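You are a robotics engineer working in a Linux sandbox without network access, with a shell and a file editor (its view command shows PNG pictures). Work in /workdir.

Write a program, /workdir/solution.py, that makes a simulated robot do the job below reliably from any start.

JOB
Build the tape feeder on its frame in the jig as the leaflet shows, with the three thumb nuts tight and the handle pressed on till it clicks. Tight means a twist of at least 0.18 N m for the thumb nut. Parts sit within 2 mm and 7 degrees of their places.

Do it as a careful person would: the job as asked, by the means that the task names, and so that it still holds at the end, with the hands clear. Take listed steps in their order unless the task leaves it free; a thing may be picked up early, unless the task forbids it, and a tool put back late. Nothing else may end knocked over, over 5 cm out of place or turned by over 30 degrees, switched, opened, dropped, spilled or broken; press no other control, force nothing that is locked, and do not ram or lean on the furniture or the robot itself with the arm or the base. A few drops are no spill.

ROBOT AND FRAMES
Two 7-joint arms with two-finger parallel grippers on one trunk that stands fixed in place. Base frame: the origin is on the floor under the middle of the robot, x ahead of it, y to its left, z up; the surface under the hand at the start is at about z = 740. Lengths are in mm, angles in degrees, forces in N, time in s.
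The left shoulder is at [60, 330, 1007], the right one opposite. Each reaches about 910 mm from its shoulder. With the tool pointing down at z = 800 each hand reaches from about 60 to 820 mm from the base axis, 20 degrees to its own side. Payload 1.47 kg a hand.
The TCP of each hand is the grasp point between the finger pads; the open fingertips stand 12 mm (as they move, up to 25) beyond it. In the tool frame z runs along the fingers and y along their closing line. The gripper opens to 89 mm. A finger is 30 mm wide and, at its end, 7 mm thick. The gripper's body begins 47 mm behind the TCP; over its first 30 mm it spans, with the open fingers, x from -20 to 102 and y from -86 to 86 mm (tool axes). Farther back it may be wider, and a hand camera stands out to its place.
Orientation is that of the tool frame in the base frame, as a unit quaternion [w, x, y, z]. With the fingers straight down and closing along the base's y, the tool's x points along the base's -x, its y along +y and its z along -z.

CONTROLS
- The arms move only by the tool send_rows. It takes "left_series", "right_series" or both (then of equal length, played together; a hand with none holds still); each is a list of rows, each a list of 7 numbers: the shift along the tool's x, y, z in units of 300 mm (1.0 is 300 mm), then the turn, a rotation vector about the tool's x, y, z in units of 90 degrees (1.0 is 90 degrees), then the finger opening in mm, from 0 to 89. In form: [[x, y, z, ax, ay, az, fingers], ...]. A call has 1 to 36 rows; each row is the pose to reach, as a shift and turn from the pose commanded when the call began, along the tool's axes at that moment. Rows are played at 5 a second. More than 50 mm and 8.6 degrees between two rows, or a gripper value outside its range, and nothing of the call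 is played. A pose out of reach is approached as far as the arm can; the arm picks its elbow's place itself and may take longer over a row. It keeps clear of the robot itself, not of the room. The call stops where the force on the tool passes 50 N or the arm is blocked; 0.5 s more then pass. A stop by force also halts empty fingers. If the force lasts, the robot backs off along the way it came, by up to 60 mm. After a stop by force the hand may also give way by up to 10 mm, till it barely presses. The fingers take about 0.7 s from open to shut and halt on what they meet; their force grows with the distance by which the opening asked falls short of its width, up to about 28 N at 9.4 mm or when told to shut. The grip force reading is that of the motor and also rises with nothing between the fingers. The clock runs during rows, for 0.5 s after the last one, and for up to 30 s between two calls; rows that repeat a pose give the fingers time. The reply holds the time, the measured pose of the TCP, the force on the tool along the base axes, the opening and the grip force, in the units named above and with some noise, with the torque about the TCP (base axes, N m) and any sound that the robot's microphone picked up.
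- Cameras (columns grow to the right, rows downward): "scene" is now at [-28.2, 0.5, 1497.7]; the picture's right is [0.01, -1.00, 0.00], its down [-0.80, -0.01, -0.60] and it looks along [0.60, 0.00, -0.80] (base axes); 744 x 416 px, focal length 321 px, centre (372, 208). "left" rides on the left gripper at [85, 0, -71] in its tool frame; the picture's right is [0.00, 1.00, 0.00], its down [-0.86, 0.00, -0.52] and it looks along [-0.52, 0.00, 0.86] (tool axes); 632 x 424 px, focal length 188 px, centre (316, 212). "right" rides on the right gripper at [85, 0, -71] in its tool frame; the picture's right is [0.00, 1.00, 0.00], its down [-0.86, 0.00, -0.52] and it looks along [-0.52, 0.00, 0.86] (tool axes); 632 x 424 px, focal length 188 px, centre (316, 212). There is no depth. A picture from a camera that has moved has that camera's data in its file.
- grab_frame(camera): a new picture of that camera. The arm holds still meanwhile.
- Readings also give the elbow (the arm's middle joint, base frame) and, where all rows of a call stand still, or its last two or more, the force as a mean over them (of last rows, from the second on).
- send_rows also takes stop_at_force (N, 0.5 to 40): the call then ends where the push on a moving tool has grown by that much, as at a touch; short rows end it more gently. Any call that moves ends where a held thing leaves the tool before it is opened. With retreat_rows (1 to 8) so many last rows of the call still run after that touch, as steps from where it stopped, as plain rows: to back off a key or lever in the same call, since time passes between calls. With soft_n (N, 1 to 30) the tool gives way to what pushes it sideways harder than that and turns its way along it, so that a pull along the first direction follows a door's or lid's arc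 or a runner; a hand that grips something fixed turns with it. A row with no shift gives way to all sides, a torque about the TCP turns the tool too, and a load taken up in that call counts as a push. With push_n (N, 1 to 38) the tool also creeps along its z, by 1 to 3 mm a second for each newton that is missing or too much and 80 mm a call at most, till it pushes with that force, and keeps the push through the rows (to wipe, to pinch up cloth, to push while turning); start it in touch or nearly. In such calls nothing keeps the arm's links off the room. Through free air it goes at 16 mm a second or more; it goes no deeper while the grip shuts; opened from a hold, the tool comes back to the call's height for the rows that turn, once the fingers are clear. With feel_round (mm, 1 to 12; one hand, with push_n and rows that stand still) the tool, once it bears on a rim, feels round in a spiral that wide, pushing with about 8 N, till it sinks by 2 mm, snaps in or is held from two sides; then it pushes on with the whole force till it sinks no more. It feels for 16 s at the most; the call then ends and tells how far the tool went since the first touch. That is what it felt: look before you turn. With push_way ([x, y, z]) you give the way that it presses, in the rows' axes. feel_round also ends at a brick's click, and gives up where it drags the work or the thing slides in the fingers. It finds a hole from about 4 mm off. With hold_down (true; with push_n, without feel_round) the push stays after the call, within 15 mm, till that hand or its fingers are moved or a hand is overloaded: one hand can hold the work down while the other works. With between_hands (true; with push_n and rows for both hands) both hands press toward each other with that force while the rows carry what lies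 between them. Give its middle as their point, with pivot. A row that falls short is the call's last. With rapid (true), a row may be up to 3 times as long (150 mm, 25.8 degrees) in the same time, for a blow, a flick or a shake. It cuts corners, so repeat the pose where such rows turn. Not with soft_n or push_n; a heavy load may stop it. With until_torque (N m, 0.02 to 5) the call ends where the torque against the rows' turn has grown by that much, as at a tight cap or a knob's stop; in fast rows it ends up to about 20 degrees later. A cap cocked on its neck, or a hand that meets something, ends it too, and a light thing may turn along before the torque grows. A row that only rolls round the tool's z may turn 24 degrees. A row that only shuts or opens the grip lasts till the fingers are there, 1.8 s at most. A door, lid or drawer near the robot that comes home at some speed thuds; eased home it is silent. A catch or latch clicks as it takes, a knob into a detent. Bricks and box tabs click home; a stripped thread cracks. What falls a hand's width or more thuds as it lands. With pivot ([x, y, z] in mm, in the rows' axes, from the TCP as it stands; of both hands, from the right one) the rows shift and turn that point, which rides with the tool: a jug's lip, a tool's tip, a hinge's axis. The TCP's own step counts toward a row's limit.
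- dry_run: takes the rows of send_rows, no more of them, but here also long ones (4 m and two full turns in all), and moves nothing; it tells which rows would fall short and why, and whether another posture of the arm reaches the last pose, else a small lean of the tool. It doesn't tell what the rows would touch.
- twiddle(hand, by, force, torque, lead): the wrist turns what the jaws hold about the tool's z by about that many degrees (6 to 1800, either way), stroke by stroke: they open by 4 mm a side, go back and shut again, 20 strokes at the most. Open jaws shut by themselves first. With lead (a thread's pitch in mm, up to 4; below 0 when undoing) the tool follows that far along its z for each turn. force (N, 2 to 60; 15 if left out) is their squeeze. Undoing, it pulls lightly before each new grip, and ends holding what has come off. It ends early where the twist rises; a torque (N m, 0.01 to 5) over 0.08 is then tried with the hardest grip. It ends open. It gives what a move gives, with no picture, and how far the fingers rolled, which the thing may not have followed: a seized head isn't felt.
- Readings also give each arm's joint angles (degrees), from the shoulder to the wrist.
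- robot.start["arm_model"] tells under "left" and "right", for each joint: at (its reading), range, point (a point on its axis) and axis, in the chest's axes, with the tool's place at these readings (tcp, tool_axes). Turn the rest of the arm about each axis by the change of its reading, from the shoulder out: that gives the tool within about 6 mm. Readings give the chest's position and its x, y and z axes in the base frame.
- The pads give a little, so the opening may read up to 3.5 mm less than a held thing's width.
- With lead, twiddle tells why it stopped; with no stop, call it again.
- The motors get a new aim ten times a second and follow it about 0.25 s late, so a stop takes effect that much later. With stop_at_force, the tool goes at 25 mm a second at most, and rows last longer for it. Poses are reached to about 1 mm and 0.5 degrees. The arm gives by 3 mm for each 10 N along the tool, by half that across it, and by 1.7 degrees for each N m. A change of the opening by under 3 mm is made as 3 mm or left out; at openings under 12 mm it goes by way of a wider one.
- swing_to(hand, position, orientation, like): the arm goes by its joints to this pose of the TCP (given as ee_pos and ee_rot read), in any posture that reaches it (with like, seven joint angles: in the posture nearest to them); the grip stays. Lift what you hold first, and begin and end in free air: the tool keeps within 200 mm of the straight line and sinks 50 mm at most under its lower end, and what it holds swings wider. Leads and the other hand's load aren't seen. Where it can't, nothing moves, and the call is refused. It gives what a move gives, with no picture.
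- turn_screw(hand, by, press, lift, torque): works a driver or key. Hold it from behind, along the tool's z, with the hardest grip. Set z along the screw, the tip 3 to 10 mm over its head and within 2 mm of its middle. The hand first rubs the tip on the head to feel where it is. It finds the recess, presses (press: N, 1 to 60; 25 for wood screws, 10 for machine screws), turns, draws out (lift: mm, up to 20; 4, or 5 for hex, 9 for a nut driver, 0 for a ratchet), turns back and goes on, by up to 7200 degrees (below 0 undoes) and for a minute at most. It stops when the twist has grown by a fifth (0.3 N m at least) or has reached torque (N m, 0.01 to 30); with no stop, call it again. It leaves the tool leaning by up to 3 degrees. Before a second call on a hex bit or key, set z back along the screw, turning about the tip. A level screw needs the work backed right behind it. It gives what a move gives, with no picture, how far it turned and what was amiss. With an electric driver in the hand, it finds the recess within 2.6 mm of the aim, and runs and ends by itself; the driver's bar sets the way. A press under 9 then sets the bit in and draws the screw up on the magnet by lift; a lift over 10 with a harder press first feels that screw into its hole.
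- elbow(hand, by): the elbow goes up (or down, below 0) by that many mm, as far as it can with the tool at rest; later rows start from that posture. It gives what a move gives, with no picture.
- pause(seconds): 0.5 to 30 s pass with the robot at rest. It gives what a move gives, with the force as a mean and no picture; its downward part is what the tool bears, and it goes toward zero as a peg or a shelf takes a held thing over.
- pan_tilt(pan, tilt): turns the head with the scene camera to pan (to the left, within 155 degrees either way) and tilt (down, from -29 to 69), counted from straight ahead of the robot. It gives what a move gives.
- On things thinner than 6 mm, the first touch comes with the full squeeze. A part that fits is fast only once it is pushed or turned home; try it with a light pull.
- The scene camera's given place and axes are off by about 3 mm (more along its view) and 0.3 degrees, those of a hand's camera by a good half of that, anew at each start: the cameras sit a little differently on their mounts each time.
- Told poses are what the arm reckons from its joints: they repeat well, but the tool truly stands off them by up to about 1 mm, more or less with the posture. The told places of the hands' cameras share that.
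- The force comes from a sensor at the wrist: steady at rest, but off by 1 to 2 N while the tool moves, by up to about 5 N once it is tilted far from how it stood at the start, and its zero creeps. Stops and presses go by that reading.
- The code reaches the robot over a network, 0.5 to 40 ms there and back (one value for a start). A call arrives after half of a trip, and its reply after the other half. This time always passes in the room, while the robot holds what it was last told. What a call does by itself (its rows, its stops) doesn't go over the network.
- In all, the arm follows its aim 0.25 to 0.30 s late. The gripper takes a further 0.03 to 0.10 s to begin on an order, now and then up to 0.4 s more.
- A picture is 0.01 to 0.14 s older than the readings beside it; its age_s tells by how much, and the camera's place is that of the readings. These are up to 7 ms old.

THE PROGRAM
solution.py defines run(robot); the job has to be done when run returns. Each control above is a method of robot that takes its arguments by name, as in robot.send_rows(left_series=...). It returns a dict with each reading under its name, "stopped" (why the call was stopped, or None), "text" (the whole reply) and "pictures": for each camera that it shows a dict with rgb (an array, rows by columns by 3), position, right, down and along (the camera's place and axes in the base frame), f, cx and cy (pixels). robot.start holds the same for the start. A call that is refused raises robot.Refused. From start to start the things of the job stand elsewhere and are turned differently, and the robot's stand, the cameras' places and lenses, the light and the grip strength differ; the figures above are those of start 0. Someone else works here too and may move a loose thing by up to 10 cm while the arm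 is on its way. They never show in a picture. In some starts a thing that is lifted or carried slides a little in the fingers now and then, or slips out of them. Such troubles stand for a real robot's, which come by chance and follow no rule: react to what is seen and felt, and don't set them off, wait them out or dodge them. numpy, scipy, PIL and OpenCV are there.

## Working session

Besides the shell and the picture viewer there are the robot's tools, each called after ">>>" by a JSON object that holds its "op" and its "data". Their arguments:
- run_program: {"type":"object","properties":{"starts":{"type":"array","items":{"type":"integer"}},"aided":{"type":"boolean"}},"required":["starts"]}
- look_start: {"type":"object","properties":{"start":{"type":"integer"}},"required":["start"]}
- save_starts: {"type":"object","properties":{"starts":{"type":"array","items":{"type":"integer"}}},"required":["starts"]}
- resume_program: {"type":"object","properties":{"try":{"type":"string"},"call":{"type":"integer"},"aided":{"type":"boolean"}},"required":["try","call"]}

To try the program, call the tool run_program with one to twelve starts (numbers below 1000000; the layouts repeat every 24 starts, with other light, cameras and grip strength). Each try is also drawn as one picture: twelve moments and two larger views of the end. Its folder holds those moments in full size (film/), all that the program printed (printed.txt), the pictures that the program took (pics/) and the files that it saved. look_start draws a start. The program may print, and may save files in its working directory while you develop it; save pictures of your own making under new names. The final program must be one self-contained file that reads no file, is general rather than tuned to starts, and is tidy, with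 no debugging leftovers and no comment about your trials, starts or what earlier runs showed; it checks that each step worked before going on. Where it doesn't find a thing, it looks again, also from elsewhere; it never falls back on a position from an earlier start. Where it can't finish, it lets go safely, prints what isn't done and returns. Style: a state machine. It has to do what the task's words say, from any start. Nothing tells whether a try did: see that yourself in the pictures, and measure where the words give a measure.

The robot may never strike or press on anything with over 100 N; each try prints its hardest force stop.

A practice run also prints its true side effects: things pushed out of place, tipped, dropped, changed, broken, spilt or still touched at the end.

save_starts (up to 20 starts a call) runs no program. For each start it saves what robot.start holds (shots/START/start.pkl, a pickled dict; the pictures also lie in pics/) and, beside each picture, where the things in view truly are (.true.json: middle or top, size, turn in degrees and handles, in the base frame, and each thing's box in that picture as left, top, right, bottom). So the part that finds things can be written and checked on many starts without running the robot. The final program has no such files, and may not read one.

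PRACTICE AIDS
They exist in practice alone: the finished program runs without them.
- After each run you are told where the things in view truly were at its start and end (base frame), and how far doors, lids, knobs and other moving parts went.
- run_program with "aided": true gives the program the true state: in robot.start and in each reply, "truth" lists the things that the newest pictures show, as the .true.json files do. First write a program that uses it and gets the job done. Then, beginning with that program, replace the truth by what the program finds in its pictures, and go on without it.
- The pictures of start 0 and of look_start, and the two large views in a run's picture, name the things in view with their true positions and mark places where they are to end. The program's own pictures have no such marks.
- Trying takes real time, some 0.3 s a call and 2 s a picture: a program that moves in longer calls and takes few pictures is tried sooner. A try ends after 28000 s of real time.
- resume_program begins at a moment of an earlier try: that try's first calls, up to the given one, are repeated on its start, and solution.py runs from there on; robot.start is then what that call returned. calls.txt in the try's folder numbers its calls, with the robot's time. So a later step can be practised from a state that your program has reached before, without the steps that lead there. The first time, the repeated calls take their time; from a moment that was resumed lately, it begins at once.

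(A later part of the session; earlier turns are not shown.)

```bash
cd /workdir && cat src/20_vision.py | head -330; cat dev/lib.py
```

```text
# ---------------------------------------------------------------- pictures

ON_BENCH = (15, 15, 0.01, 0.01, 0.01, 15)       # how far a fit may stray: three shifts, three turns
FAR_REACHES = (3, 3, 2, 2, 1.5, 1.5)             # how many pixels off an edge is sought, round by round
HUES = {"red": (0, 14), "orange": (24, 13), "yellow": (49, 13), "blue": (214, 20), "purple": (268, 25)}


def ramp(values, none, full):
    return np.clip((values - none) / (full - none), 0, 1)


def sample(image, pixels, blend=cv2.INTER_LINEAR):
    """The image's values at an array of rows of pixel places."""
    return cv2.remap(image, pixels.astype(np.float32), None, blend)


class Grid:
    """The bench top as an array of cells, with x along its first index."""
    PITCH = 3.0
    cells = np.stack(np.meshgrid(np.arange(220, 1040, PITCH), np.arange(-660, 661, PITCH), indexing="ij"), 2)

    @staticmethod
    @cache
    def points(z):
        return np.dstack([Grid.cells, np.full(Grid.cells.shape[:2], z)])

    @staticmethod
    def outside(body, margin):
        points = apply(inverse(body.pose), Grid.points(BENCH_Z + 5))
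        near = body.shape.encloses(points, margin)
        near[near] = body.shape.distance(points[near]) <= margin
        return ~near


class View:
    """A picture with its camera's pose, and the hand that is in the way."""

    def __init__(self, picture, mount=np.eye(4), hand=None, screens=()):
        self.told = np.eye(4)
        self.told[:3] = np.array([picture[key] for key in ("right", "down", "along", "position")]).T
        self.told[:3, :3] = Rotation.from_matrix(self.told[:3, :3]).as_matrix()
        self.pose, self.hand, self.screens = self.told @ mount, hand, screens
        self.focal, self.centre = picture["f"], np.array([picture["cx"], picture["cy"]]) - 0.5
        self.rgb = picture["rgb"].astype(np.float32)
        self.paints = {}

    @property
    def eye(self):
        return self.pose[:3, 3]

    def project(self, points):
        local = (points - self.eye) @ self.pose[:3, :3]
        return self.centre + self.focal * local[..., :2] / np.maximum(local[..., 2:], 1.0)

    def shows(self, points, screens=()):
        pixels = self.project(points)
        shown = ((pixels > 4) & (pixels < np.array(self.rgb.shape[1::-1]) - 5)).all(1)
        for screen in (self.hand, *screens):
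            if screen and shown.any():
                shown[shown] = ~screen.hides(points[shown], self.eye)
        return shown

    def bench_mask(self, bench):
        """For each pixel, 1 if it looks at the bench, past the hand and the screens."""
        rows, columns = self.rgb.shape[:2]
        pixels = np.stack(np.meshgrid(np.arange(2, columns, 4), np.arange(2, rows, 4)), 2)
        rays = np.dstack([pixels - self.centre, np.full(pixels.shape[:2], self.focal)]) @ self.pose[:3, :3].T
        points = self.eye + rays * (BENCH_Z - self.eye[2]) / np.minimum(rays[..., 2:], -1)
        mask = sample(bench.astype(np.float32), ((points[..., :2] - Grid.cells[0, 0]) / Grid.PITCH)[..., ::-1])
        mask *= self.shows(points.reshape(-1, 3), self.screens).reshape(mask.shape)
        return cv2.resize(cv2.erode(mask, np.ones((3, 3))), (columns, rows))

    def shows_well(self, point, radius):
        """Whether all round a point on the bench shows from close by and not too aslant."""
        offset = point - self.eye
        around = point + (radius + 12) * np.array([[1, 0, 0], [-1, 0, 0], [0, 1, 0], [0, -1, 0], [0, 0, 0]])
        return np.linalg.norm(offset[:2]) < -offset[2] and self.shows(around, self.screens).all()

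    def outline(self, body, screens=()):
        """The visible points on a body's edges, their pixels, and the edges' normals in the picture."""
        points, ways = body.shape.edges(apply(inverse(body.pose), self.eye))
        points, ways = apply(body.pose, points), ways @ body.pose[:3, :3].T
        pixels = self.project(points)
        along = self.project(points + 0.1 * ways) - pixels
        length = np.linalg.norm(along, axis=1)
        keep = self.shows(points, screens) & (length > 0.02)
        return points[keep], pixels[keep], along[keep, ::-1] * [-1, 1] / length[keep, None]

    def edge_offsets(self, pixels, normals, reach):
        """Looks for an edge along each normal; tells how far off and how strong it is."""
        steps = np.arange(-reach - 1, reach + 1.01, 0.25)
        lines = pixels[:, None] + steps[:, None] * normals[:, None]
        aside = 0.7 * normals[:, None, ::-1] * [-1, 1]
        profile = sum(sample(self.rgb, lines + k * aside, cv2.INTER_CUBIC) for k in range(-2, 3)) / 5
        slope = np.linalg.norm(profile[:, 4:] - profile[:, :-4], axis=2)
        before, here, after, steps = slope[:, :-2], slope[:, 1:-1], slope[:, 2:], steps[3:-3]
        merit = ((here >= before) & (here >= after)) * np.sqrt(here) * np.exp(-0.5 * (steps / (0.8 * reach)) ** 2)
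        best = np.arange(len(pixels)), merit.argmax(1)
        bend = np.minimum(before[best] - 2 * here[best] + after[best], -1e-6)
        offsets = steps[best[1]] + 0.25 * np.clip(0.5 * (before[best] - after[best]) / bend, -1, 1)
        return offsets, here[best] * (merit[best] > 0)

    def hits(self, body, screens=()):
        """For each visible point on a body's edges, how surely the picture has an edge there."""
        _, pixels, normals = self.outline(body, screens)
        if len(pixels) < 8:
            return np.zeros(0)
        offsets, strength = self.edge_offsets(pixels, normals, 1.5)
        return ramp(strength, 6, 14) * ramp(abs(offsets), 1.3, 0.7)

    @cached_property
    def grain(self):
        """For each pixel, how clear an edge it lies on, by twice the angle of the edge's normal."""
        soft = cv2.GaussianBlur(self.rgb, (0, 0), 0.7)
        across, down = (cv2.Sobel(soft, -1, *order) / 8 for order in ((1, 0), (0, 1)))
        tensor = np.stack([(across ** 2 - down ** 2).sum(2), 2 * (across * down).sum(2)], 2)
        return cv2.GaussianBlur(tensor / (np.linalg.norm(tensor, axis=2, keepdims=True) + 40), (0, 0), 0.7)

    @cached_property
    def trust(self):
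        """How well each cell of the bench shows: best from close by and straight above."""
        points = Grid.points(BENCH_Z + 10)
        pixels, height = self.project(points), self.eye[2] - BENCH_Z
        last_row = self.project(self.hand.wire)[:, 1].min()
        slant = np.linalg.norm(Grid.cells - self.eye[:2], axis=2) / height
        shown = ((pixels > 3) & (pixels < [self.rgb.shape[1] - 4, last_row])).all(2) & (slant < 1.5)
        for screen in self.screens:
            shown[shown] = ~screen.hides(points[shown], self.eye)
        inside = cv2.distanceTransform(shown.astype(np.uint8), cv2.DIST_L2, 3) * Grid.PITCH
        return (ramp(inside, 0, 45) ** 3 / (height * (1 + slant ** 2)) ** 2).astype(np.float32)

    def onto_bench(self, image, z):
        return sample(image, self.project(Grid.points(z)))

    def paint(self, name):
        """For each pixel, how well it has that colour."""
        if name not in self.paints:
            hue, saturation, value = cv2.split(cv2.cvtColor(self.rgb, cv2.COLOR_RGB2HSV))
            green = ramp((self.rgb[..., 1] - self.rgb[..., 0]) / (value + 20), 0.06, 0.14)
            green *= ramp(abs(hue - 150), 50, 40)
            level = value / np.median(value[green > 0.5]) if (green > 0.5).any() else value / 120
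            grey = (1 - green) * ramp(saturation * value / (value + 30), 0.3, 0.2)
            self.paints.update(green=green, grey=grey, white=grey * ramp(level, 1.0, 1.3),
                               dark=grey * ramp(level, 1.0, 0.7))
            usual = np.median(saturation[green > 0.5]) if (green > 0.5).any() else 0.45
            self.paints["deep green"] = green * ramp(saturation - usual, 0.1, 0.22)
            for colour, (middle, breadth) in HUES.items():
                self.paints[colour] = ramp(abs(wrap(hue - middle)), breadth + 3, breadth - 3) \
                    * ramp(saturation, 0.2, 0.35) * ramp(level, 0.35, 0.6)
        return self.paints[name]


def refine(body, views, spread=ON_BENCH, axes=None, screens=(), reaches=(3, 2, 1.5, 1.5)):
    """Moves a body till its edges lie on those in the pictures; tells the share of them that do.

    `spread` is how far it is likely to be off, along and about `axes` (its own, if none are given).
    """
    start, axes = body.pose, body.pose if axes is None else axes
    back, firmness = inverse(axes), 1 / np.square(spread)
    shift = np.zeros(6)
    for reach in reaches:
        matrix, pull = np.diag(firmness), -firmness * shift
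        for view in views:
            points, pixels, normals = view.outline(body, screens)
            if len(points) < 8:
                continue
            offsets, strength = view.edge_offsets(pixels, normals, reach)
            slopes = np.stack([((view.project(points + 0.1 * axis) - pixels) * normals).sum(1) * 10
                               for axis in axes[:3, :3].T], 1)
            rows = np.c_[slopes, np.radians(np.cross(apply(back, points), slopes))]
            weights = 3 * ramp(strength, 6, 30) / (1 + (offsets / (0.3 * reach)) ** 2)
            matrix, pull = matrix + rows.T @ (rows * weights[:, None]), pull + rows.T @ (weights * offsets)
        shift = shift + np.linalg.solve(matrix, pull)
        body.pose = axes @ twist(shift) @ back @ start
    hits = np.concatenate([[], *(view.hits(body, screens) for view in views)])
    return hits.sum() / max(len(hits), 25)


def match(kind, view, spot, radius, yaws=None, z=BENCH_Z, spread=ON_BENCH):
    """The thing of that kind which fits the picture best with its patch near `spot`."""
    if yaws is None:
        yaws = np.arange(0, kind.period or 1, np.clip(180 / kind.shape.radius, 3, 10))
    pitch = 1.2 * np.linalg.norm(view.eye - [*spot, z]) / view.focal
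    span = np.arange(-radius, radius + pitch, pitch)
    shifts = np.array([[a, b, 0] for a in span for b in span if math.hypot(a, b) <= radius])
    trials = []
    for yaw in yaws:
        pose = pose_of(*spot, z, yaw) @ pose_of(-kind.patch[0], -kind.patch[1], 0)
        points, _, normals = view.outline(Body(kind.shape, pose))
        if len(points) >= 8:
            stride = 1 + len(points) // 160
            points, (across, down) = points[::stride], normals[::stride].T
            grain = sample(view.grain, view.project(points + shifts[:, None]))
            merit = np.maximum(grain[..., 0] * (across ** 2 - down ** 2) + grain[..., 1] * 2 * across * down, 0)
            merit = merit.sum(1) / max(len(points), 25)
            trials.append((merit.max(), yaw, pose_of(*shifts[merit.argmax()]) @ pose))
    things, tried = [], []
    for _, yaw, pose in sorted(trials, key=lambda trial: -trial[0]):
        if len(tried) < 3 and all(abs(wrap(yaw - other, kind.period)) > 25 for other in tried):
            tried.append(yaw)
            things.append(Thing(kind, pose))
            things[-1].score = refine(things[-1], [view], spread)
    return max(things, key=lambda thing: thing.score, default=None)


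def detect(kind, views, area):
    """The things within `area` that look like that kind, the likeliest first."""
    z, breadth = BENCH_Z + kind.patch[2], round(kind.patch[3] / Grid.PITCH) | 1
    trust = np.array([view.trust for view in views])
    paint = sum(view.trust * view.onto_bench(view.paint(kind.paint), z) for view in views)
    paint *= area / (trust.sum(0) + 1e-9)
    heat = cv2.GaussianBlur(paint, (0, 0), breadth / 3) - 0.5 * cv2.blur(paint, (3 * breadth,) * 2)
    things = []
    for _ in range(6 if kind.clear else 16):
        cell = np.unravel_index(heat.argmax(), heat.shape)
        if heat[cell] < 0.2:
            break
        spot, view = Grid.cells[cell], views[trust[:, cell[0], cell[1]].argmax()]
        heat[np.linalg.norm(Grid.cells - spot, axis=2) < 0.7 * kind.patch[3] + 6] = 0
        thing = match(kind, view, spot, 5 + 0.1 * kind.shape.radius + 0.1 * kind.patch[3])
        if thing and thing.score > kind.least:
            things.append(thing)
    return sorted(things, key=lambda thing: -thing.score)


def read_bench(view):
    """From the scene camera: the middle and yaw of the jig, the leaflet on its stand, and the bench's cells."""
    green = (view.onto_bench(view.paint("green"), BENCH_Z + 4) > 0.4).astype(np.uint8)
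    _, labels, sizes, _ = cv2.connectedComponentsWithStats(cv2.medianBlur(green, 3))
    bare = (labels == np.argmax(np.r_[0, sizes[1:, cv2.CC_STAT_AREA]])).astype(np.uint8)
    large = cv2.morphologyEx(cv2.medianBlur(1 - bare, 7), cv2.MORPH_OPEN, np.ones((21, 21)))
    count, labels = cv2.connectedComponents(large)
    jigs, leaflet = [], None
    for label in range(1, count):
        cells = Grid.cells[labels == label]
        middle, sides, yaw = cv2.minAreaRect(cells.astype(np.float32))
        misfit = np.linalg.norm(np.sort(sides)[::-1] - (JIG.box[1] - JIG.box[0])[:2])
        if abs(middle[1]) < 400 and (labels[-1] == label).sum() * Grid.PITCH > 250:
            leaflet = fit_leaflet(cells)
        elif misfit < 90:
            jigs.append((misfit, pose_of(*middle, PLATE_Z, yaw + 90 * (sides[0] < sides[1]))))
    top = cv2.fillConvexPoly(np.zeros_like(bare), cv2.convexHull(cv2.findNonZero(bare)), 1)
    return min(jigs, key=lambda jig: jig[0], default=(0, None))[1], leaflet, cv2.erode(top, np.ones((7, 7))) > 0


def fit_leaflet(cells):
    """A wall that leans back from the near edge of the cells which the leaflet hides."""
    columns = np.unique(cells[:, 1])
    front = np.array([cells[cells[:, 1] == y, 0].min() for y in columns])
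    on_edge = abs(columns - np.median(columns)) < 120
    for _ in range(3):
        slope, offset = np.polyfit(columns[on_edge], front[on_edge], 1)
        on_edge = abs(front - slope * columns - offset) < 20
    ends = columns[on_edge][[0, -1]]
    pose = pose_of(slope * ends.mean() + offset - 4, ends.mean(), BENCH_Z, -math.degrees(math.atan(slope)), 26)
    return Body(Shape(block(150, 0, 300, np.ptp(ends) + 20, 0, 310, "")), pose)


def sight_frame(view, guesses):
    """The frame near one of those poses, as a camera shows it whose own place is in doubt."""
    things = (match(FRAME, view, apply(guess, FRAME.patch[:3])[:2], 12, yaw_of(guess) + np.linspace(-1.2, 1.2, 5),
                    PLATE_Z + off, (2, 2, 2, 0.25, 0.25, 0.5)) for guess in guesses for off in range(-9, 10, 2))
    return max(filter(None, things), key=lambda thing: thing.score, default=None)


def calibrate(sightings):
    """From (view, frame's pose in it) pairs: the camera's true place on its mount, the frame's pose, the misfit."""
    first = sightings[0][1]
    frame = pose_of(*first[:2, 3], PLATE_Z, yaw_of(first))

    def misfit(values):
        mount, pose = twist(values[:6]), frame @ pose_of(*values[6:])
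        errors = [values[:6] / (2, 2, 3, 0.3, 0.3, 0.3), [(pose[2, 3] - PLATE_Z) / 0.1]]
        for view, seen in sightings:
            middle = apply(inverse(seen), view.hand.pose[:3, 3])[0]
            marks = [[middle + a, b, 0] for a in (-60, 60) for b in (-45, 45)]
            errors += list(apply(view.told @ mount @ inverse(view.pose) @ seen, marks) - apply(pose, marks))
        return np.concatenate(errors)

    fit = least_squares(misfit, np.zeros(10), loss="soft_l1")
    return twist(fit.x[:6]), frame @ pose_of(*fit.x[6:]), abs(fit.fun[7:]).max()
import sys,os,glob,pickle,time
os.chdir('/workdir'); sys.path.insert(0,'/workdir'); sys.path.insert(0,'/workdir/dev')
for _f in sorted(glob.glob('/workdir/src/[0-8]*.py')): exec(compile(open(_f).read(),_f,'exec'))
import layouts, geo
np.set_printoptions(precision=2,suppress=True,linewidth=200)
KINDS={'white gear':WHITE_GEAR,'yellow gear':YELLOW_GEAR,'sprocket wheel':SPROCKET,'stepper drive':STEPPER,'guide roller':ROLLER,'peel wheel':PEEL_WHEEL,'pinch wheel':PINCH_WHEEL,'thumb nut':NUT,'feeder handle':HANDLE,'latch lever':LEVER,'feeder control card':CARD,'feeder side cover':COVER}
def true_things(s):
    T=layouts.things(s%24)
    f=[t for t in T if t['name']=='feeder frame'][0]['centre']
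    return Thing(FRAME,pose_of(f[0],f[1]+21,PLATE_Z,-90)),[Thing(KINDS[t['name']],pose_of(*t['centre'][:2],740,t['yaw'])) for t in T if t['name'] in KINDS]
def views_of(run,tag=None,mount=None):
    L=pickle.load(open(f'runs/{run}/log.pkl','rb'))
    return [View(l[4],(mount or {}).get(l[1],np.eye(4)),None if l[2] is None else Body(hand_shape(round(l[3]),0,False),l[2])) for l in L if tag in (None,l[0])]
def overlay(view,bodies,sc=3,pad=20,box=None,screens=()):
    px=[view.outline(b,screens)[1] for b in bodies]; allp=np.concatenate([np.zeros((0,2)),*px])
    if box is None:
        box=np.r_[np.maximum(allp.min(0)-pad,0),allp.max(0)+pad].astype(int) if len(allp) else np.array([0,0,632,340])
    box=np.array(box)
    im=cv2.resize(view.rgb[box[1]:box[3],box[0]:box[2]].astype(np.uint8),None,fx=sc,fy=sc,interpolation=cv2.INTER_CUBIC)
    for p,c in zip(px,[(255,0,255),(0,255,255),(255,255,0)]*9):
        for u,v in (p-box[:2]+.5)*sc-.5: cv2.circle(im,(int(u*16),int(v*16)),14,c,-1,cv2.LINE_AA,4)
    return im
```

```bash
cd /workdir && cat src/30_arm.py; sed -n 1,330p src/50_job.py
```

```text
# ---------------------------------------------------------------- arms

TOOL_IN_HAND = np.diag([-1.0, 1.0, -1.0, 1.0])
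SHOULDER = np.array([60.0, 330.0, 1007.0])
ARM_SPAN = 642.0                # from the shoulder to the wrist's centre, at the most
WRIST_OFFSET, HAND_LENGTH = 76.0, 247.0
STRAIGHT_ELBOW = 23.0           # the fourth joint's angle when the arm is straight
HUB_POSTURE = [0, 0, 0, 134, 0, 54, 0]      # the joint angles of an arm that is not wound, at its hub
FULL_OPEN = 89.0


class Setback(Exception):
    """Something went other than planned; the state machine takes stock and tries again."""


def raised(stance, by):
    return stance + [0, 0, by, 0, 0, 0]


def backed(stance, by):
    """The stance moved up as far as that goes along the pads."""
    return stance + [*pose_of(0, 0, 0, stance[3], 0, stance[5])[:3, 2] * by, 0, 0, 0]


def distinct(*stances):
    """The stances after the first, but for those that repeat the one before."""
    return [stance for before, stance in itertools.pairwise(stances) if abs(stance - before).max() > 0.01]


class Arm:
    def __init__(self, robot, side):
        self.robot, self.side = robot, side
        self.sign = 1 if side == "left" else -1
        self.shoulder = SHOULDER * [1, self.sign, 1]
        self.home = np.array([340.0, 560.0 * self.sign, 950.0, 180.0, 0.0, 0.0])
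        self.hub = np.array([470.0, 330.0 * self.sign, 920.0, 180.0, 0.0, 0.0])   # the upper arm is upright there
        self.mount = None           # where the camera truly is, from its told place
        self.frame = None           # where the frame is, as this arm reckons
        self.heard = ""
        self.lately = None          # where the hand was just before its last call ended
        self.read(robot.start)
        self.opening = min(self.width, FULL_OPEN)
        self.resync()

    def read(self, reply):
        w, x, y, z = reply[self.side + "_ee_rot"]
        tool = np.eye(4)
        tool[:3, :3] = Rotation.from_quat([x, y, z, w]).as_matrix()
        tool[:3, 3] = reply[self.side + "_ee_pos"]
        self.pose = tool @ TOOL_IN_HAND
        self.force = np.array(reply[self.side + "_force"], float)
        self.torque = np.array(reply[self.side + "_wrist_torque"], float)
        self.width = reply[self.side + "_gripper_width"]
        self.joints = reply[self.side + "_joint angles"]
        self.stop = reply.get("stopped") or ""
        self.heard += str(reply.get("heard", ""))

    def resync(self):
        """Takes the measured pose for the commanded one."""
        self.aim = self.pose.copy()
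        position = self.pose[:3, 3]
        rough = self.bearing(position) + 180 + self.sign * self.joints[6]
        self.stance = np.array([*position, rough + wrap(yaw_of(self.pose) - rough), *tilt_and_roll(self.pose)])

    def bearing(self, point):
        return math.degrees(math.atan2(point[1] - self.shoulder[1], point[0] - self.shoulder[0]))

    def stance_of(self, pose):
        """The stance of a pose, with the yaw that lies within the wrist's range."""
        middle = self.bearing(pose[:3, 3]) + 180
        return np.array([*pose[:3, 3], middle + wrap(yaw_of(pose) - middle), *tilt_and_roll(pose)])

    def wrist_turn(self, stance):
        return abs(stance[3] - self.bearing(stance) - 180)

    def slack(self, stance):
        """How much farther the arm could stretch from a stance."""
        pose = pose_of(*stance)
        line = apply(pose, [0, 0, HAND_LENGTH]) - self.shoulder
        along = line @ pose[:3, 2]
        return ARM_SPAN - math.hypot(math.sqrt(line @ line - along ** 2) - WRIST_OFFSET, along)

    def within_reach(self, stance, slack=0):
        inward = np.r_[self.shoulder[:2] - stance[:2], 0, 0, 0, 0]
        nearer = (stance + share * inward for share in np.arange(0, 0.5, 0.01))
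        return next((near for near in nearer if self.slack(near) > slack), stance)

    def rows(self, stances):
        origin = inverse(self.aim @ TOOL_IN_HAND)
        rows = []
        for stance in stances:
            step = origin @ pose_of(*stance) @ TOOL_IN_HAND
            turn = Rotation.from_matrix(step[:3, :3]).as_rotvec(degrees=True)
            rows.append([*(step[:3, 3] / 300).tolist(), *(turn / 90).tolist(), float(self.opening)])
        return {self.side + "_series": rows}

    def play(self, stances, **options):
        """Plays one row for each stance; tells whether the call was stopped."""
        self.read(self.robot.send_rows(**self.rows(stances), **options))
        last = np.argmin([np.linalg.norm(stance[:3] - self.pose[:3, 3]) for stance in stances])
        self.lately = np.array(stances[max(0, last - 2 * bool(self.stop))][:2])
        self.stance = np.array(stances[-1], float)
        self.aim = pose_of(*self.stance)
        fell_short = np.linalg.norm(self.pose[:3, 3] - self.stance[:3]) > 4 and np.linalg.norm(self.force) < 6
        if self.stop or fell_short:
            self.resync()
        return bool(self.stop)

    def move(self, *goals, step=40.0, mend=lambda stance: stance):
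        """Goes through free air by way of the given stances; `mend` may alter those between them."""
        path, at = [], self.stance
        for goal in goals:
            change = goal - at
            count = math.ceil(max(np.linalg.norm(change[:3]) / step, abs(change[3:]).sum() / 8.3))
            path += [self.within_reach(mend(at + change * i / count)) for i in range(1, count)] + [goal] * 2
            at = goal
        while path:
            count = sum(1 for _ in itertools.takewhile(lambda s: abs(s[3] - self.stance[3]) < 170, path[:36]))
            piece, path = path[:count], path[count:]
            if self.play(piece) or np.linalg.norm(self.pose[:3, 3] - piece[-1][:3]) > 6:
                raise Setback(f"the {self.side} arm did not get through: {self.stop or 'out of reach'}")
            # Rows count from the commanded pose, which the scattered readings tell best on average.
            self.aim = self.aim @ twist(0.35 * twist_of(inverse(self.aim) @ self.pose))

    def touch(self, goal, force, step):
        """Goes straight toward a stance till it touches; tells whether it did."""
        count = min(36, max(1, math.ceil(np.linalg.norm((goal - self.stance)[:3]) / step)))
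        return self.play(np.linspace(self.stance, goal, count + 1)[1:], stop_at_force=force)

    def lower(self, by, force, step):
        return self.touch(raised(self.stance, -by), force, step)

    def lift_elbow(self):
        """Brings the elbow up again where it has drifted aside, which would run a joint to its end."""
        if abs(self.joints[2]) > 20 and abs(self.joints[5]) > 12:
            self.read(self.robot.elbow(hand=self.side, by=300))

    def swing(self, stance, like):
        """Goes by the joints to a stance, in the posture nearest to those angles, if there is a way."""
        tool = pose_of(*stance) @ TOOL_IN_HAND
        x, y, z, w = Rotation.from_matrix(tool[:3, :3]).as_quat().tolist()
        with suppress(self.robot.Refused):
            self.read(self.robot.swing_to(hand=self.side, position=tool[:3, 3].tolist(), orientation=[w, x, y, z],
                                          like=like))
            self.resync()

    def unlock_elbow(self):
        """Swings the arm back from a stretch at which its elbow has gone past straight."""
        if self.joints[3] < STRAIGHT_ELBOW + 4:
            like = [*self.joints[:3], STRAIGHT_ELBOW + 30, *self.joints[4:]]
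            self.swing(self.within_reach(raised(self.stance, 55), 25), like)

    @property
    def wound(self):
        """Whether the shoulder or the wrist has flipped over, with its outer joints turned far against each other."""
        return abs(self.joints[2]) > 80 or abs(self.joints[4]) > 115

    def feel_round(self, radius, force):
        """Slides what is held round in a spiral, pressing down, till it sinks."""
        down = -(self.aim @ TOOL_IN_HAND)[2, :3]
        self.play([self.stance] * 3, push_n=force, push_way=down.tolist(), feel_round=radius)
        self.resync()

    def fingers(self, opening):
        self.opening = min(opening, FULL_OPEN)
        self.play([self.stance] * 3)

    def grip(self, width, tolerance=3.0):
        """Shuts the fingers; tells whether they hold something of that width."""
        self.opening = 0
        for _ in range(3):
            before = self.width
            if self.play([self.stance]):
                return False
            if self.width < width + 1.5 or abs(self.width - before) < 0.3:
                break
        return self.width > 3 and abs(self.width - width) < tolerance

    def look(self, screens=()):
        picture = self.robot.grab_frame(camera=self.side)["pictures"][self.side]
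        hand = Body(hand_shape(round(self.width), whole=False), self.pose)
        return View(picture, np.eye(4) if self.mount is None else self.mount, hand, screens)


# ---------------------------------------------------------------- the state machine

TRAVEL_Z = BENCH_Z + 90         # of an empty hand's TCP
CARRY_HEIGHTS = (60, 38)        # of a carried part over the bench: near the jig, and away from it
SURVEYS = (((365, 420, 920, 180, 0), (545, 420, 920, 180, 0), (710, 400, 890, 180, 25),
            (710, 140, 890, 180, 25), (545, 140, 920, 180, 0), (365, 140, 920, 180, 0)),
           ((330, 520, 900, 180, 0), (470, 520, 900, 180, 0), (620, 500, 890, 180, 20),
            (740, 280, 900, 180, 35), (620, 280, 890, 180, 10), (620, 30, 890, 180, 15),
            (470, 30, 900, 180, 0), (470, 280, 900, 180, 0), (330, 280, 900, 180, 0), (330, 30, 900, 180, 0)))
SEEK_RADIUS = 110
INSERTIONS = {NUT: (3, 0.8, 7), HANDLE: (5, 1.5, 10)}   # force, mm a row, and how high it may stay
PLAIN_INSERTION = (5, 1.5, 2.5)
NUT_LEAD, THREAD_TURNS, STROKE_SPARE = 0.8, 12, 8.0
SEATED_TORQUE, TIGHT_TORQUE, UTMOST_TORQUE = 0.12, 0.19, 0.55   # N m
TIGHT_STROKES = 3               # so many slow strokes must end with the torque of a tight nut
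PRESS_FORCES = (22, 32, 40)
ATTEMPTS_PER_STEP = 30
SETBACKS_PER_PLACE = 3          # after so many, a part is first taken to another place


class State(Enum):
    """Each state is the method of `Job` with its name, which returns the next state."""
    ORIENT = auto()             # find the frame, and how the hands' cameras sit
    SURVEY = auto()             # find the loose parts
    PLAN = auto()               # choose the next part, the arm and the hold
    INSPECT = auto()            # look at the part from close by
    GRASP = auto()
    CARRY = auto()
    SET_DOWN = auto()           # stand the part on the bench for a better hold
    ALIGN = auto()
    INSERT = auto()
    SCREW = auto()
    PRESS = auto()
    CHECK = auto()              # see that the part is on its seat
    RECOVER = auto()            # take stock after a setback
    SEEK = auto()               # find a part again, however it lies
    LEAVE = auto()
    END = auto()


ATTEMPT_STATES = (State.SURVEY, State.INSPECT, State.RECOVER, State.SEEK)


class Job:
    def __init__(self, robot):
        self.robot = robot
        self.arms = [Arm(robot, side) for side in ("left", "right")]
        self.todo = list(LEAFLET)
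        self.frame = self.leaflet = self.bench = None
        self.loose, self.fitted = [], []
        self.part = self.transfer = None
        self.held = self.gripped = None         # the part's pose in the hand's axes: now, and at first
        self.held_width = 0.0
        self.spot = None                        # where to seek the part, once the fingers have been at it
        self.fastened = False
        self.attempts = self.setbacks = self.surveys = 0
        self.random = np.random.default_rng(0)

    def run(self):
        state = State.ORIENT
        while state is not State.END:
            self.attempts += state in ATTEMPT_STATES
            if self.attempts > ATTEMPTS_PER_STEP:
                state = State.LEAVE
            try:
                state = getattr(self, state.name.lower())()
            except (Setback, self.robot.Refused) as trouble:
                print(f"{state.name}: {trouble}")
                state = State.END if state is State.LEAVE else State.RECOVER
        print("not done: " + ", ".join(step.kind.name for step in self.todo) if self.todo else "done")

    # ---- what is known

    @property
    def step(self):
        return self.todo[0]

    @property
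    def arm(self):
        return self.transfer.arm

    @property
    def seat(self):
        return self.frame.pose @ self.step.seat

    @property
    def screens(self):
        return (self.leaflet,) if self.leaflet else ()

    @property
    def porch(self):
        """The x up to which a hand may turn and go sideways, clear of the leaflet."""
        return self.leaflet.pose[0, 3] - 175 if self.leaflet else math.inf

    def obstacles(self, but=None):
        things = [thing for thing in self.fitted + self.loose if thing is not but]
        return [self.frame, Body(JIG, self.frame.pose), *self.screens, *things]

    def missing(self, kind):
        """How many parts of that kind are still to be fitted and not known to lie anywhere."""
        return sum(step.kind is kind for step in self.todo) - sum(thing.kind is kind for thing in self.loose)

    def over_seat(self, pose):
        return pose[2, 3] - self.seat[2, 3]

    def on_pins(self, pose):
        """Whether the part, at that pose, is on the pins of its seat, however far down."""
        seat = pose_of(0, 0, self.over_seat(pose)) @ self.seat
        turn = 15 if self.step.kind in (NUT, HANDLE) else 6
        return self.over_seat(pose) < self.step.entry + 1 and self.step.kind.alike(seat, pose, 4, turn)

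    def bare_bench(self):
        area = self.bench.copy()
        for body in self.obstacles():
            area &= Grid.outside(body, 2)
        return area

    def search(self, views):
        """Looks in the views for the missing parts, as they stand on the bench."""
        area = self.bare_bench()
        kinds = dict.fromkeys(step.kind for step in self.todo if self.missing(step.kind) > 0)
        things = [thing for kind in kinds for thing in detect(kind, views, area)]
        for thing in sorted(things, key=lambda thing: -thing.score):
            if self.missing(thing.kind) > 0 and clearance(thing, self.loose) > -4:
                self.loose.append(thing)

    def update(self, view):
        """Checks the loose parts that a view shows well, and looks for those that have left their places."""
        for thing in list(self.loose):
            spot = apply(thing.pose, thing.kind.patch[:3])
            if thing is self.part or view.shows_well(spot, 0.5 * thing.kind.patch[3]):
                self.loose.remove(thing)
                again = match(thing.kind, view, spot[:2], 7)
                if again and again.score > thing.kind.least:
                    self.loose.append(again)
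        self.search([view])

    # ---- moving about

    def make_room(self, arm):
        for other in self.arms:
            if other is not arm and np.linalg.norm(other.stance - other.home) > 20:
                self.go(other, other.home)

    def travel(self, arm, goal):
        self.make_room(arm)
        if arm.wound:
            self.go(arm, arm.hub)
            arm.swing(arm.hub, HUB_POSTURE)
        self.go(arm, goal)

    def route(self, arm, start, end):
        """The corners of a way across; near the leaflet it leads only straight toward it or away from it."""
        far = np.linalg.norm(end - start) > 30
        porches = [np.r_[self.porch, stance[1:]] for stance in (start, end) if far and stance[0] > self.porch]
        return [arm.within_reach(stance) for stance in (start, *porches, end)]

    def go(self, arm, goal):
        """Takes an empty hand up, across and down."""
        start, end = (raised(stance, max(0, TRAVEL_Z - stance[2])) for stance in (arm.stance, goal))
        arm.move(*distinct(arm.stance, *self.route(arm, start, end), goal))
        arm.lift_elbow()

    def approach(self, start, end):
        """The stance from which to go to `end`, so that little of the way leads over the jig."""
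        def risk(one, two):
            points = apply(inverse(self.frame.pose), np.linspace(one, two, 30)[:, :3]) * [1, 1, 0]
            return np.linalg.norm((two - one)[:2]) * (1 + 4 * JIG.encloses(points, 20).mean())

        corners = [end + [length * math.cos(way), length * math.sin(way), 0, 0, 0, 0]
                   for way in np.radians(range(0, 360, 30)) for length in (0, 60, 90, 120, 150)]
        return min((corner for corner in corners if corner[0] < self.porch and self.arm.slack(corner) > 0),
                   key=lambda corner: risk(start, corner) + risk(corner, end), default=end)

    def bring(self, stance):
        """Carries the part to over that stance: low over the bench, and higher near the jig."""
        arm, jig = self.arm, Body(JIG, self.frame.pose)

        def lifted(stance):
            part = Body(self.part.shape, pose_of(*stance) @ self.held)
            sunk = raised(stance, BENCH_Z - part.lowest)
            gap = jig.gap(Body(self.part.shape, pose_of(*sunk) @ self.held), 70)
            return raised(sunk, np.interp(gap, (25, 70), CARRY_HEIGHTS))

        end = lifted(np.r_[stance[:4], self.transfer.pick[4:]])
        start = np.maximum(lifted(arm.stance), arm.stance)
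        corners = [*self.route(arm, start, self.approach(start, end)), end]
        way = distinct(arm.stance, start, *map(lifted, corners[1:]))
        arm.move(*way, step=30, mend=lambda stance: lifted(stance) if any(stance[:2] != start[:2]) else stance)

    def let_go(self, spare=None):
        arm = self.arm
        arm.fingers(self.held_width + (spare or self.transfer.grip.spare))
        self.held = None
        arm.move(backed(arm.stance, 24), step=8)

    def check_hold(self):
        if self.arm.width < self.held_width - 3 or "left the tool" in self.arm.stop:
            self.held = None
            raise Setback(f"the {self.part.kind.name} has slipped out")

    # ---- finding the frame and the parts

    def orient(self):
        for arm in self.arms:
            arm.opening = FULL_OPEN
            arm.lift_elbow()
            self.go(arm, arm.home)
        for pan, tilt in ((0, 50), (10, 58), (-10, 44)):
            self.robot.pan_tilt(pan=pan, tilt=tilt)
            picture = self.robot.grab_frame(camera="scene")["pictures"]["scene"]
            jig, self.leaflet, self.bench = read_bench(View(picture))
            if jig is not None:
                for arm in self.arms:
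                    self.find_frame(arm, jig)
                self.setbacks = 0
                return State.SURVEY
        raise Setback("the jig is not to be seen")

    def find_frame(self, arm, jig):
        """Looks at the frame from three sides, which also tells how the camera sits on its mount."""
        arm.mount, arm.frame, sightings, guesses = None, None, [], []
        spot = jig[:3, 3] + [0, 80 * arm.sign, 85] + min(self.setbacks, 2) * self.random.uniform(0, 12, 3)
        for yaw in (180, 180 - 90 * arm.sign, 180 + 90 * arm.sign):
            self.travel(arm, arm.within_reach(arm.stance_of(pose_of(*spot, yaw))))
            view = arm.look()
            rough = (match(FRAME, view, jig[:2, 3], 30, yaw_of(jig) + flip + np.arange(-6, 7), PLATE_Z)
                     for flip in (0, 180))
            seen = sight_frame(view, guesses or [thing.pose for thing in rough if thing])
            if not seen or seen.score < FRAME.least:
                raise Setback("the frame is not to be seen in the jig")
            guesses = [seen.pose]
            sightings.append((view, seen.pose))
        mount, frame, misfit = calibrate(sightings)
        if misfit > 2:
            raise Setback("the looks at the frame do not agree")
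        arm.mount, arm.frame, self.frame = mount, frame, Thing(FRAME, frame)

    def survey(self):
        """Looks over the whole bench with the hands' cameras, from other places each time."""
        kind, views = self.step.kind, []
        for arm in sorted(self.arms, key=lambda arm: -np.linalg.norm(arm.stance - arm.home)):
            arm.opening = FULL_OPEN
            for stance in SURVEYS[self.surveys % 2]:
                self.travel(arm, np.r_[stance, 0.0] * [1, arm.sign, 1, 1, 1, 1])
                views.append(arm.look(self.screens))
        self.surveys += 1
        before, self.loose = [thing.pose for thing in self.loose if thing is not self.part], []
        self.search(views)
        astray = [thing for thing in self.loose if thing.kind is kind and self.part
                  and all(apart(thing.pose, pose) > 15 for pose in before)]
        if self.missing(kind) and not astray:
            thing = Hunt(kind, views, self.obstacles(), self.bench).run(Grid.cells[self.bench])[0]
            astray = [thing] if thing.score > 0.7 * kind.least_fallen else []
        if astray:
            self.part, self.spot = astray[0], astray[0].pose[:2, 3]
            return State.SEEK
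        return State.PLAN

    def seek(self):
        """Looks from three sides for the part, however it lies, round the spot where it was last."""
        kind, views = self.step.kind, []
        x, y = min(self.spot[0], self.porch), self.spot[1]
        arm = max(self.arms, key=lambda arm: arm.sign * y + 0.4 * np.linalg.norm(arm.stance[:2] - arm.home[:2]))
        arm.opening = FULL_OPEN
        yaws = [arm.bearing((x, y)) + 180 + turn for turn in (-90, 0, 90)]
        for yaw in yaws if arm.stance[3] < yaws[1] else reversed(yaws):
            self.travel(arm, arm.within_reach(np.array([x, y, TRAVEL_Z, yaw, 0, 0])))
            views.append(arm.look(self.screens))
        self.loose = [thing for thing in self.loose if thing is not self.part]
        near = self.bench & (np.linalg.norm(Grid.cells - self.spot, axis=2) < SEEK_RADIUS + kind.shape.radius)
        guesses = [pose_of(0, 0, height) @ self.seat for height in (0, 5)]
        guesses += [thing.pose for thing in detect(kind, views, near & self.bare_bench())]
        thing = Hunt(kind, views, self.obstacles(), self.bench).run(Grid.cells[near], guesses)[0]
        return self.take_up(thing) if thing.score > kind.least_fallen else State.SURVEY

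    def take_up(self, thing):
        """Goes on with a part that has been found again: on its seat, upright on the bench, or fallen."""
        kind = thing.kind
        if kind.reversible and lean_of(thing.pose) > 90:
            thing.pose = thing.pose @ pose_of(0, 0, kind.shape.box[1][2], 0, 180)
        pose = thing.pose
        if self.on_pins(pose):
            if self.over_seat(pose) < 2.5 and (self.fastened or kind not in (NUT, HANDLE)):
                return self.accept()
            thing = Thing(kind, pose_of(0, 0, self.over_seat(pose)) @ self.seat)
        elif lean_of(pose) < 8 and pose[2, 3] < BENCH_Z + 3:
            self.loose.append(Thing(kind, pose_of(*pose[:2, 3], BENCH_Z, yaw_of(pose))))
            self.choose(self.loose[-1:])
            return State.INSPECT
        self.loose.append(thing)
        self.choose([thing])
        return State.GRASP

    # ---- bringing a part

    def plan(self):
        if not self.todo:
            return State.LEAVE
        parts = [thing for thing in self.loose if thing.kind is self.step.kind]
        if not parts:
            return State.SURVEY
        self.choose(parts)
        return State.INSPECT

    def choose(self, parts):
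        """Plans the transfer of one of the parts: to its seat, or else to a place from where that works."""
        def liking(stance):
            """The camera is to see the frame, not the bench beyond its ends."""
            return max(0, abs(apply(inverse(self.frame.pose) @ pose_of(*stance), [-60, 0, 0])[0]) - 130) / 30

        direct = partial(plan_transfer, tilts=(0,) if self.step.kind is NUT else TILTS, liking=liking)
        rescue = partial(plan_rescue, random=self.random)
        self.part, self.spot = parts[0], parts[0].pose[:2, 3]
        planners = [rescue] if self.part.fallen else [direct, plan_relay, rescue]
        if self.setbacks >= SETBACKS_PER_PLACE and not self.on_pins(self.part.pose):
            planners.reverse()
        for planner in planners:
            options = [(planner(self.arms, part, self.seat, self.obstacles(part)), part) for part in parts]
            options = [option for option in options if option[0]]
            if options:
                self.transfer, self.part = min(options, key=lambda option: option[0].cost)
                self.spot = self.part.pose[:2, 3]
                return
        raise Setback(f"there is no way to take the {self.step.kind.name}")

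    def inspect(self):
        """Looks at the part from just over it, and from higher up if it has gone."""
```

```bash
cd /workdir && sed -n 330,600p src/50_job.py; cat runs/042_start1002/printed.txt | tail -20; ls runs/042_start1002 runs/042_start1002/pics | head -30
```

```text
        """Looks at the part from just over it, and from higher up if it has gone."""
        arm, kind, expected = self.arm, self.step.kind, self.part.pose
        arm.opening = FULL_OPEN
        for height in (62, 160):
            self.travel(arm, arm.within_reach(raised(self.transfer.pick, height)))
            self.update(arm.look(self.screens))
            near = [thing for thing in self.loose if thing.kind is kind and apart(thing.pose, expected) < 25]
            if near and height < 100:
                self.choose(near)
                return State.GRASP
            if not self.missing(kind):
                print(f"the {kind.name} has been moved")
                return State.PLAN
        return State.SEEK

    def grasp(self):
        arm, transfer, part = self.arm, self.transfer, self.part
        arm.opening = min(transfer.grip.width + transfer.spare, FULL_OPEN)
        self.travel(arm, backed(transfer.pick, 28))
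        if arm.touch(transfer.pick, 6, 3.5):
            if not part.fallen or arm.stance[2] > transfer.pick[2] + 2:
                raise Setback(f"the fingers met something on the way to the {part.kind.name}")
            arm.move(backed(arm.stance, 1.5))
        level = pose_of(*part.pose[:3, 3])
        if refine(Body(part.shape, part.pose), [arm.look()], (1.5, 1.5, 0.01, 0.01, 0.01, 2), level) \
                < 0.7 * part.kind.least:
            raise Setback(f"the {part.kind.name} is not between the fingers")
        if not arm.grip(transfer.grip.width, 3 if self.on_pins(transfer.goal) else 8):
            raise Setback(f"the fingers missed the {part.kind.name}")
        squared = pose_of(0, 0, 0, wrap(yaw_of(arm.pose) - transfer.pick[3]))
        part.pose = level @ squared @ inverse(level) @ transfer.start
        part.score = refine(part, [arm.look()], (2, 2, 0.01, 0.01, 0.01, part.kind.play), level)
        self.loose.remove(part)
        self.held = self.gripped = inverse(arm.pose) @ part.pose
        self.held_width = arm.width
        return State.INSERT if self.on_pins(part.pose) else State.CARRY

    def carry(self):
        caught = self.arm.lower(-12, 12, 4)
        self.check_hold()
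        if caught:
            self.held = None
            raise Setback(f"the {self.part.kind.name} is caught")
        self.spot = None
        self.bring(self.transfer.drop)
        self.check_hold()
        return State.ALIGN if self.on_pins(self.transfer.goal) else State.SET_DOWN

    def set_down(self):
        """Stands the part on the bench, and has another look at it."""
        arm, drop = self.arm, self.transfer.drop
        arm.move(raised(drop, 45), raised(drop, 15), step=15)
        arm.lower(24, 3, 1.2)
        self.let_go()
        arm.move(raised(arm.stance, 40) * [1, 1, 1, 1, 0, 0], step=10)
        self.spot, self.setbacks = self.transfer.goal[:2, 3], 0
        return State.SEEK

    # ---- fitting a part

    def track(self, view):
        """Finds how the part now sits between the fingers."""
        arm, part = self.arm, self.part
        start = arm.pose @ self.gripped
        axes = pose_of(*apply(arm.pose, [0, 0, -18]), yaw_of(arm.pose))
        trials = []
        for sunk in (0, 3, 6, 9):
            part.pose = pose_of(0, 0, -sunk) @ start
            score = refine(part, [view], (0.3, 0.4, 3, 0.2, 1.5 if part.kind.period else 0.3, part.kind.play), axes)
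            trials.append((score - 0.01 * sunk, part.pose))
        part.score, part.pose = max(trials, key=lambda trial: trial[0])
        self.held = inverse(arm.pose) @ part.pose

    def stance_for(self, goal):
        """The stance that puts the held part at `goal`, or at a turn of it that is all one."""
        turn = yaw_of(inverse(goal) @ self.arm.pose @ self.held)
        period = self.part.kind.period
        turn = period * round(turn / period) if period else turn
        return self.arm.stance_of(goal @ pose_of(0, 0, 0, turn) @ inverse(self.held))

    def seat_in(self, view, part):
        """The seat's pose as this view shows it, with the part in the way."""
        frame = Thing(FRAME, self.arm.frame)
        screens = [thing for thing in (*self.fitted, part) if not thing.clear]
        refine(frame, [view], (1, 1, 0.6, 0.15, 0.15, 0.3), self.seat, screens)
        return frame.pose @ self.step.seat

    def align(self):
        """Brings the part just over its pins, by two looks at both."""
        arm, entry = self.arm, self.step.entry
        for height in (entry + 8, entry + 4):
            view = arm.look()
            self.track(view)
            arm.move(raised(self.stance_for(self.seat_in(view, self.part)), height), step=10)
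            self.check_hold()
        return State.INSERT

    def insert(self):
        """Lowers the part over its pins, giving way to what pushes it aside."""
        arm, kind = self.arm, self.step.kind
        force, pace, enough = INSERTIONS.get(kind, PLAIN_INSERTION)
        arm.heard, rest = "", arm.force
        for attempt in range(5):
            touched = arm.lower(max(0, self.over_seat(arm.aim @ self.held)) + 1.5, force + attempt, pace)
            self.check_hold()
            push = arm.force - rest
            if touched and self.over_seat(arm.pose @ self.held) > enough:
                self.track(arm.look())
            if not touched or self.over_seat(arm.pose @ self.held) <= enough:
                break
            if attempt == 1:
                arm.feel_round(3, 8)
                if apart(arm.pose @ self.held, self.seat) > 4:
                    raise Setback(f"the {kind.name} has slid off its pins")
            else:
                arm.move(arm.stance + [*(0.15 * push[:2]), 0.5, 0, 0, 0])
        else:
            if self.over_seat(arm.pose @ self.held) < self.step.entry - 4:
                self.held = None
            raise Setback(f"the {kind.name} does not go down on its seat")
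        if kind is NUT:
            return State.SCREW
        self.let_go()
        return State.PRESS if kind is HANDLE else State.CHECK

    def free_sweep(self, stance):
        """The yaws, to either side of a stance's, between which open fingers can roll untouched."""
        hand, ends = hand_shape(NUT.grips[0].width, STROKE_SPARE), []
        for way in (5, -5):
            trials = (stance + [0, 0, 0, turn, 0, 0] for turn in range(way, 18 * way, way))
            free = itertools.takewhile(lambda trial: self.arm.wrist_turn(trial) < 135 and clearance(
                Body(hand, pose_of(*trial)), self.obstacles()) > 2, trials)
            ends.append([stance, *free][-1][3])
        return ends

    def stroke(self, hub, first, last, step, torque):
        """Turns the nut clockwise to the last yaw, or till it resists with that torque; tells how hard it resisted.

        Unless the nut is still in the grip that brought it, the hand first takes a new one at the first yaw.
        """
        arm, width = self.arm, NUT.grips[0].width
        offset = np.zeros(3) if self.held is None else self.held[:3, 3] * [1, 1, 0]

        def roll(to, level, lead, step):
            start = arm.stance[3]
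            yaws = np.linspace(start, to, 1 + math.ceil(abs(to - start) / step))
            return [np.r_[apply(pose_of(*hub[:2], level + lead * (yaw - start) / 360, yaw), -offset), yaw, 0, 0]
                    for yaw in yaws]

        regrip, self.held = self.held is None or arm.stance[3] < last + 10, None
        if regrip:
            arm.opening = width + STROKE_SPARE
            if arm.play(roll(first, hub[2], 0, 22)):
                raise Setback(f"the hand was stopped at the nut: {arm.stop}")
        idle = arm.torque[2]
        if not arm.grip(width):
            raise Setback("the fingers missed the thumb nut")
        arm.play(roll(last, arm.stance[2], NUT_LEAD, step), until_torque=torque)
        return torque if "torque grew" in arm.stop else arm.torque[2] - idle

    def screw(self):
        """Runs the nut down in quick strokes, and tightens it in slow ones, as far as the pads can turn it."""
        arm, grip = self.arm, NUT.grips[0]
        level = self.seat[2, 3] + grip.depth + 2 + finger_reach(grip.width)
        hub = np.r_[(arm.pose @ self.held)[:2, 3], level, arm.stance[3], 0, 0]
        first, last = self.free_sweep(hub)
        torque, proofs = 0.0, 0
        for _ in range(math.ceil(THREAD_TURNS * 360 / max(first - last, 45))):
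            if torque < SEATED_TORQUE and not proofs:
                torque = self.stroke(hub, first, last, 22, SEATED_TORQUE)
            else:
                torque = self.stroke(hub, first, max(last, first - 45), 2.5, UTMOST_TORQUE)
                proofs += torque >= TIGHT_TORQUE
            if proofs == TIGHT_STROKES:
                self.fastened = True
                self.let_go(STROKE_SPARE)
                return State.CHECK
        raise Setback("the thumb nut does not get tight")

    def press(self):
        """Presses on the handle with shut fingers, harder each time, till it clicks."""
        arm = self.arm
        arm.fingers(0)
        above = arm.stance
        top = self.seat[2, 3] + HANDLE.shape.box[1][2] + finger_reach(0)
        for force in PRESS_FORCES:
            arm.lower(arm.stance[2] - top + 26, force, 1.2)
            self.fastened = self.fastened or "snap" in arm.heard
            if self.fastened:
                break
        arm.move(above, step=8)
        if not self.fastened:
            raise Setback("the handle did not click")
        return State.CHECK

    def check(self):
        """Makes sure, by a look, that the part is down on its seat."""
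        arm, kind = self.arm, self.step.kind
        arm.move(raised(arm.stance, 26))
        arm.fingers(FULL_OPEN)
        view = arm.look()
        seat = self.seat_in(view, Thing(kind, self.seat))
        part, screens = Thing(kind, seat), [thing for thing in self.fitted if not thing.clear]
        part.score = refine(part, [view], (0.3, 0.3, 3, 1, 1, 2), screens=screens)
        if part.score < 0.75 * kind.least or not kind.alike(seat, part.pose, 3, 6):
            raise Setback(f"the {kind.name} is not seen on its seat")
        return self.accept()

    def accept(self):
        print(f"{self.step.kind.name} fitted")
        self.fitted.append(Thing(self.step.kind, self.seat))
        self.todo.pop(0)
        self.part = self.spot = None
        self.attempts, self.setbacks, self.fastened = 0, 0, False
        return State.PLAN

    # ---- setbacks and the end

    def recover(self):
        """Tries again with a part that is still held, every other time by way of the bench; else seeks it."""
        self.setbacks += 1
        if any(arm.frame is None for arm in self.arms):
            return State.ORIENT
        arm = max(self.arms, key=lambda arm: np.linalg.norm(arm.stance - arm.home))
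        arm.unlock_elbow()
        arm.lift_elbow()
        if self.part is None:
            return State.PLAN
        if self.held is not None and arm.width > self.held_width - 3:
            if self.setbacks % 2 == 0:
                self.transfer = replace(self.transfer, drop=self.transfer.pick, goal=self.transfer.start)
            return State.CARRY
        self.held = None
        if self.spot is None:
            self.spot = arm.lately
        if arm.opening == 0:
            arm.fingers(arm.width + 6)
        self.go(arm, raised(arm.stance, max(0, TRAVEL_Z - arm.stance[2])))
        return State.SEEK

    def leave(self):
        """Lays down what is still held, and takes both hands clear."""
        if self.held is not None:
            with suppress(Setback):
                self.bring(self.transfer.pick)
            self.arm.lower(80, 4, 2.2)
            self.let_go()
        for arm in self.arms:
            if arm.opening == 0:
                arm.fingers(arm.width + 6)
            arm.unlock_elbow()
            self.go(arm, arm.home)
        return State.END


def run(robot):
    Job(robot).run()
sprocket wheel fitted
stepper drive fitted
control card fitted
guide roller fitted
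INSPECT: there is no way to take the guide roller
SEEK: there is no way to take the guide roller
SEEK: there is no way to take the guide roller
SEEK: there is no way to take the guide roller
SEEK: there is no way to take the guide roller
SEEK: there is no way to take the guide roller
SEEK: there is no way to take the guide roller
SEEK: there is no way to take the guide roller
SEEK: there is no way to take the guide roller
SEEK: there is no way to take the guide roller
SEEK: there is no way to take the guide roller
SEEK: there is no way to take the guide roller
SEEK: there is no way to take the guide roller
SEEK: there is no way to take the guide roller
SEEK: there is no way to take the guide roller
not done: guide roller, latch lever, pinch wheel, peel wheel, side cover, thumb nut, thumb nut, thumb nut, handle
runs/042_start1002:
calls.txt
film
film.png
pics
printed.txt
solution.py

runs/042_start1002/pics:
000_left.json
000_left.png
000_right.json
000_right.png
000_scene.json
000_scene.png
009_scene.json
009_scene.png
011_left.json
011_left.png
015_left.json
015_left.png
020_left.json
020_left.png
027_right.json
027_right.png
031_right.json
031_right.png
035_right.json
035_right.png
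039_right.json
```

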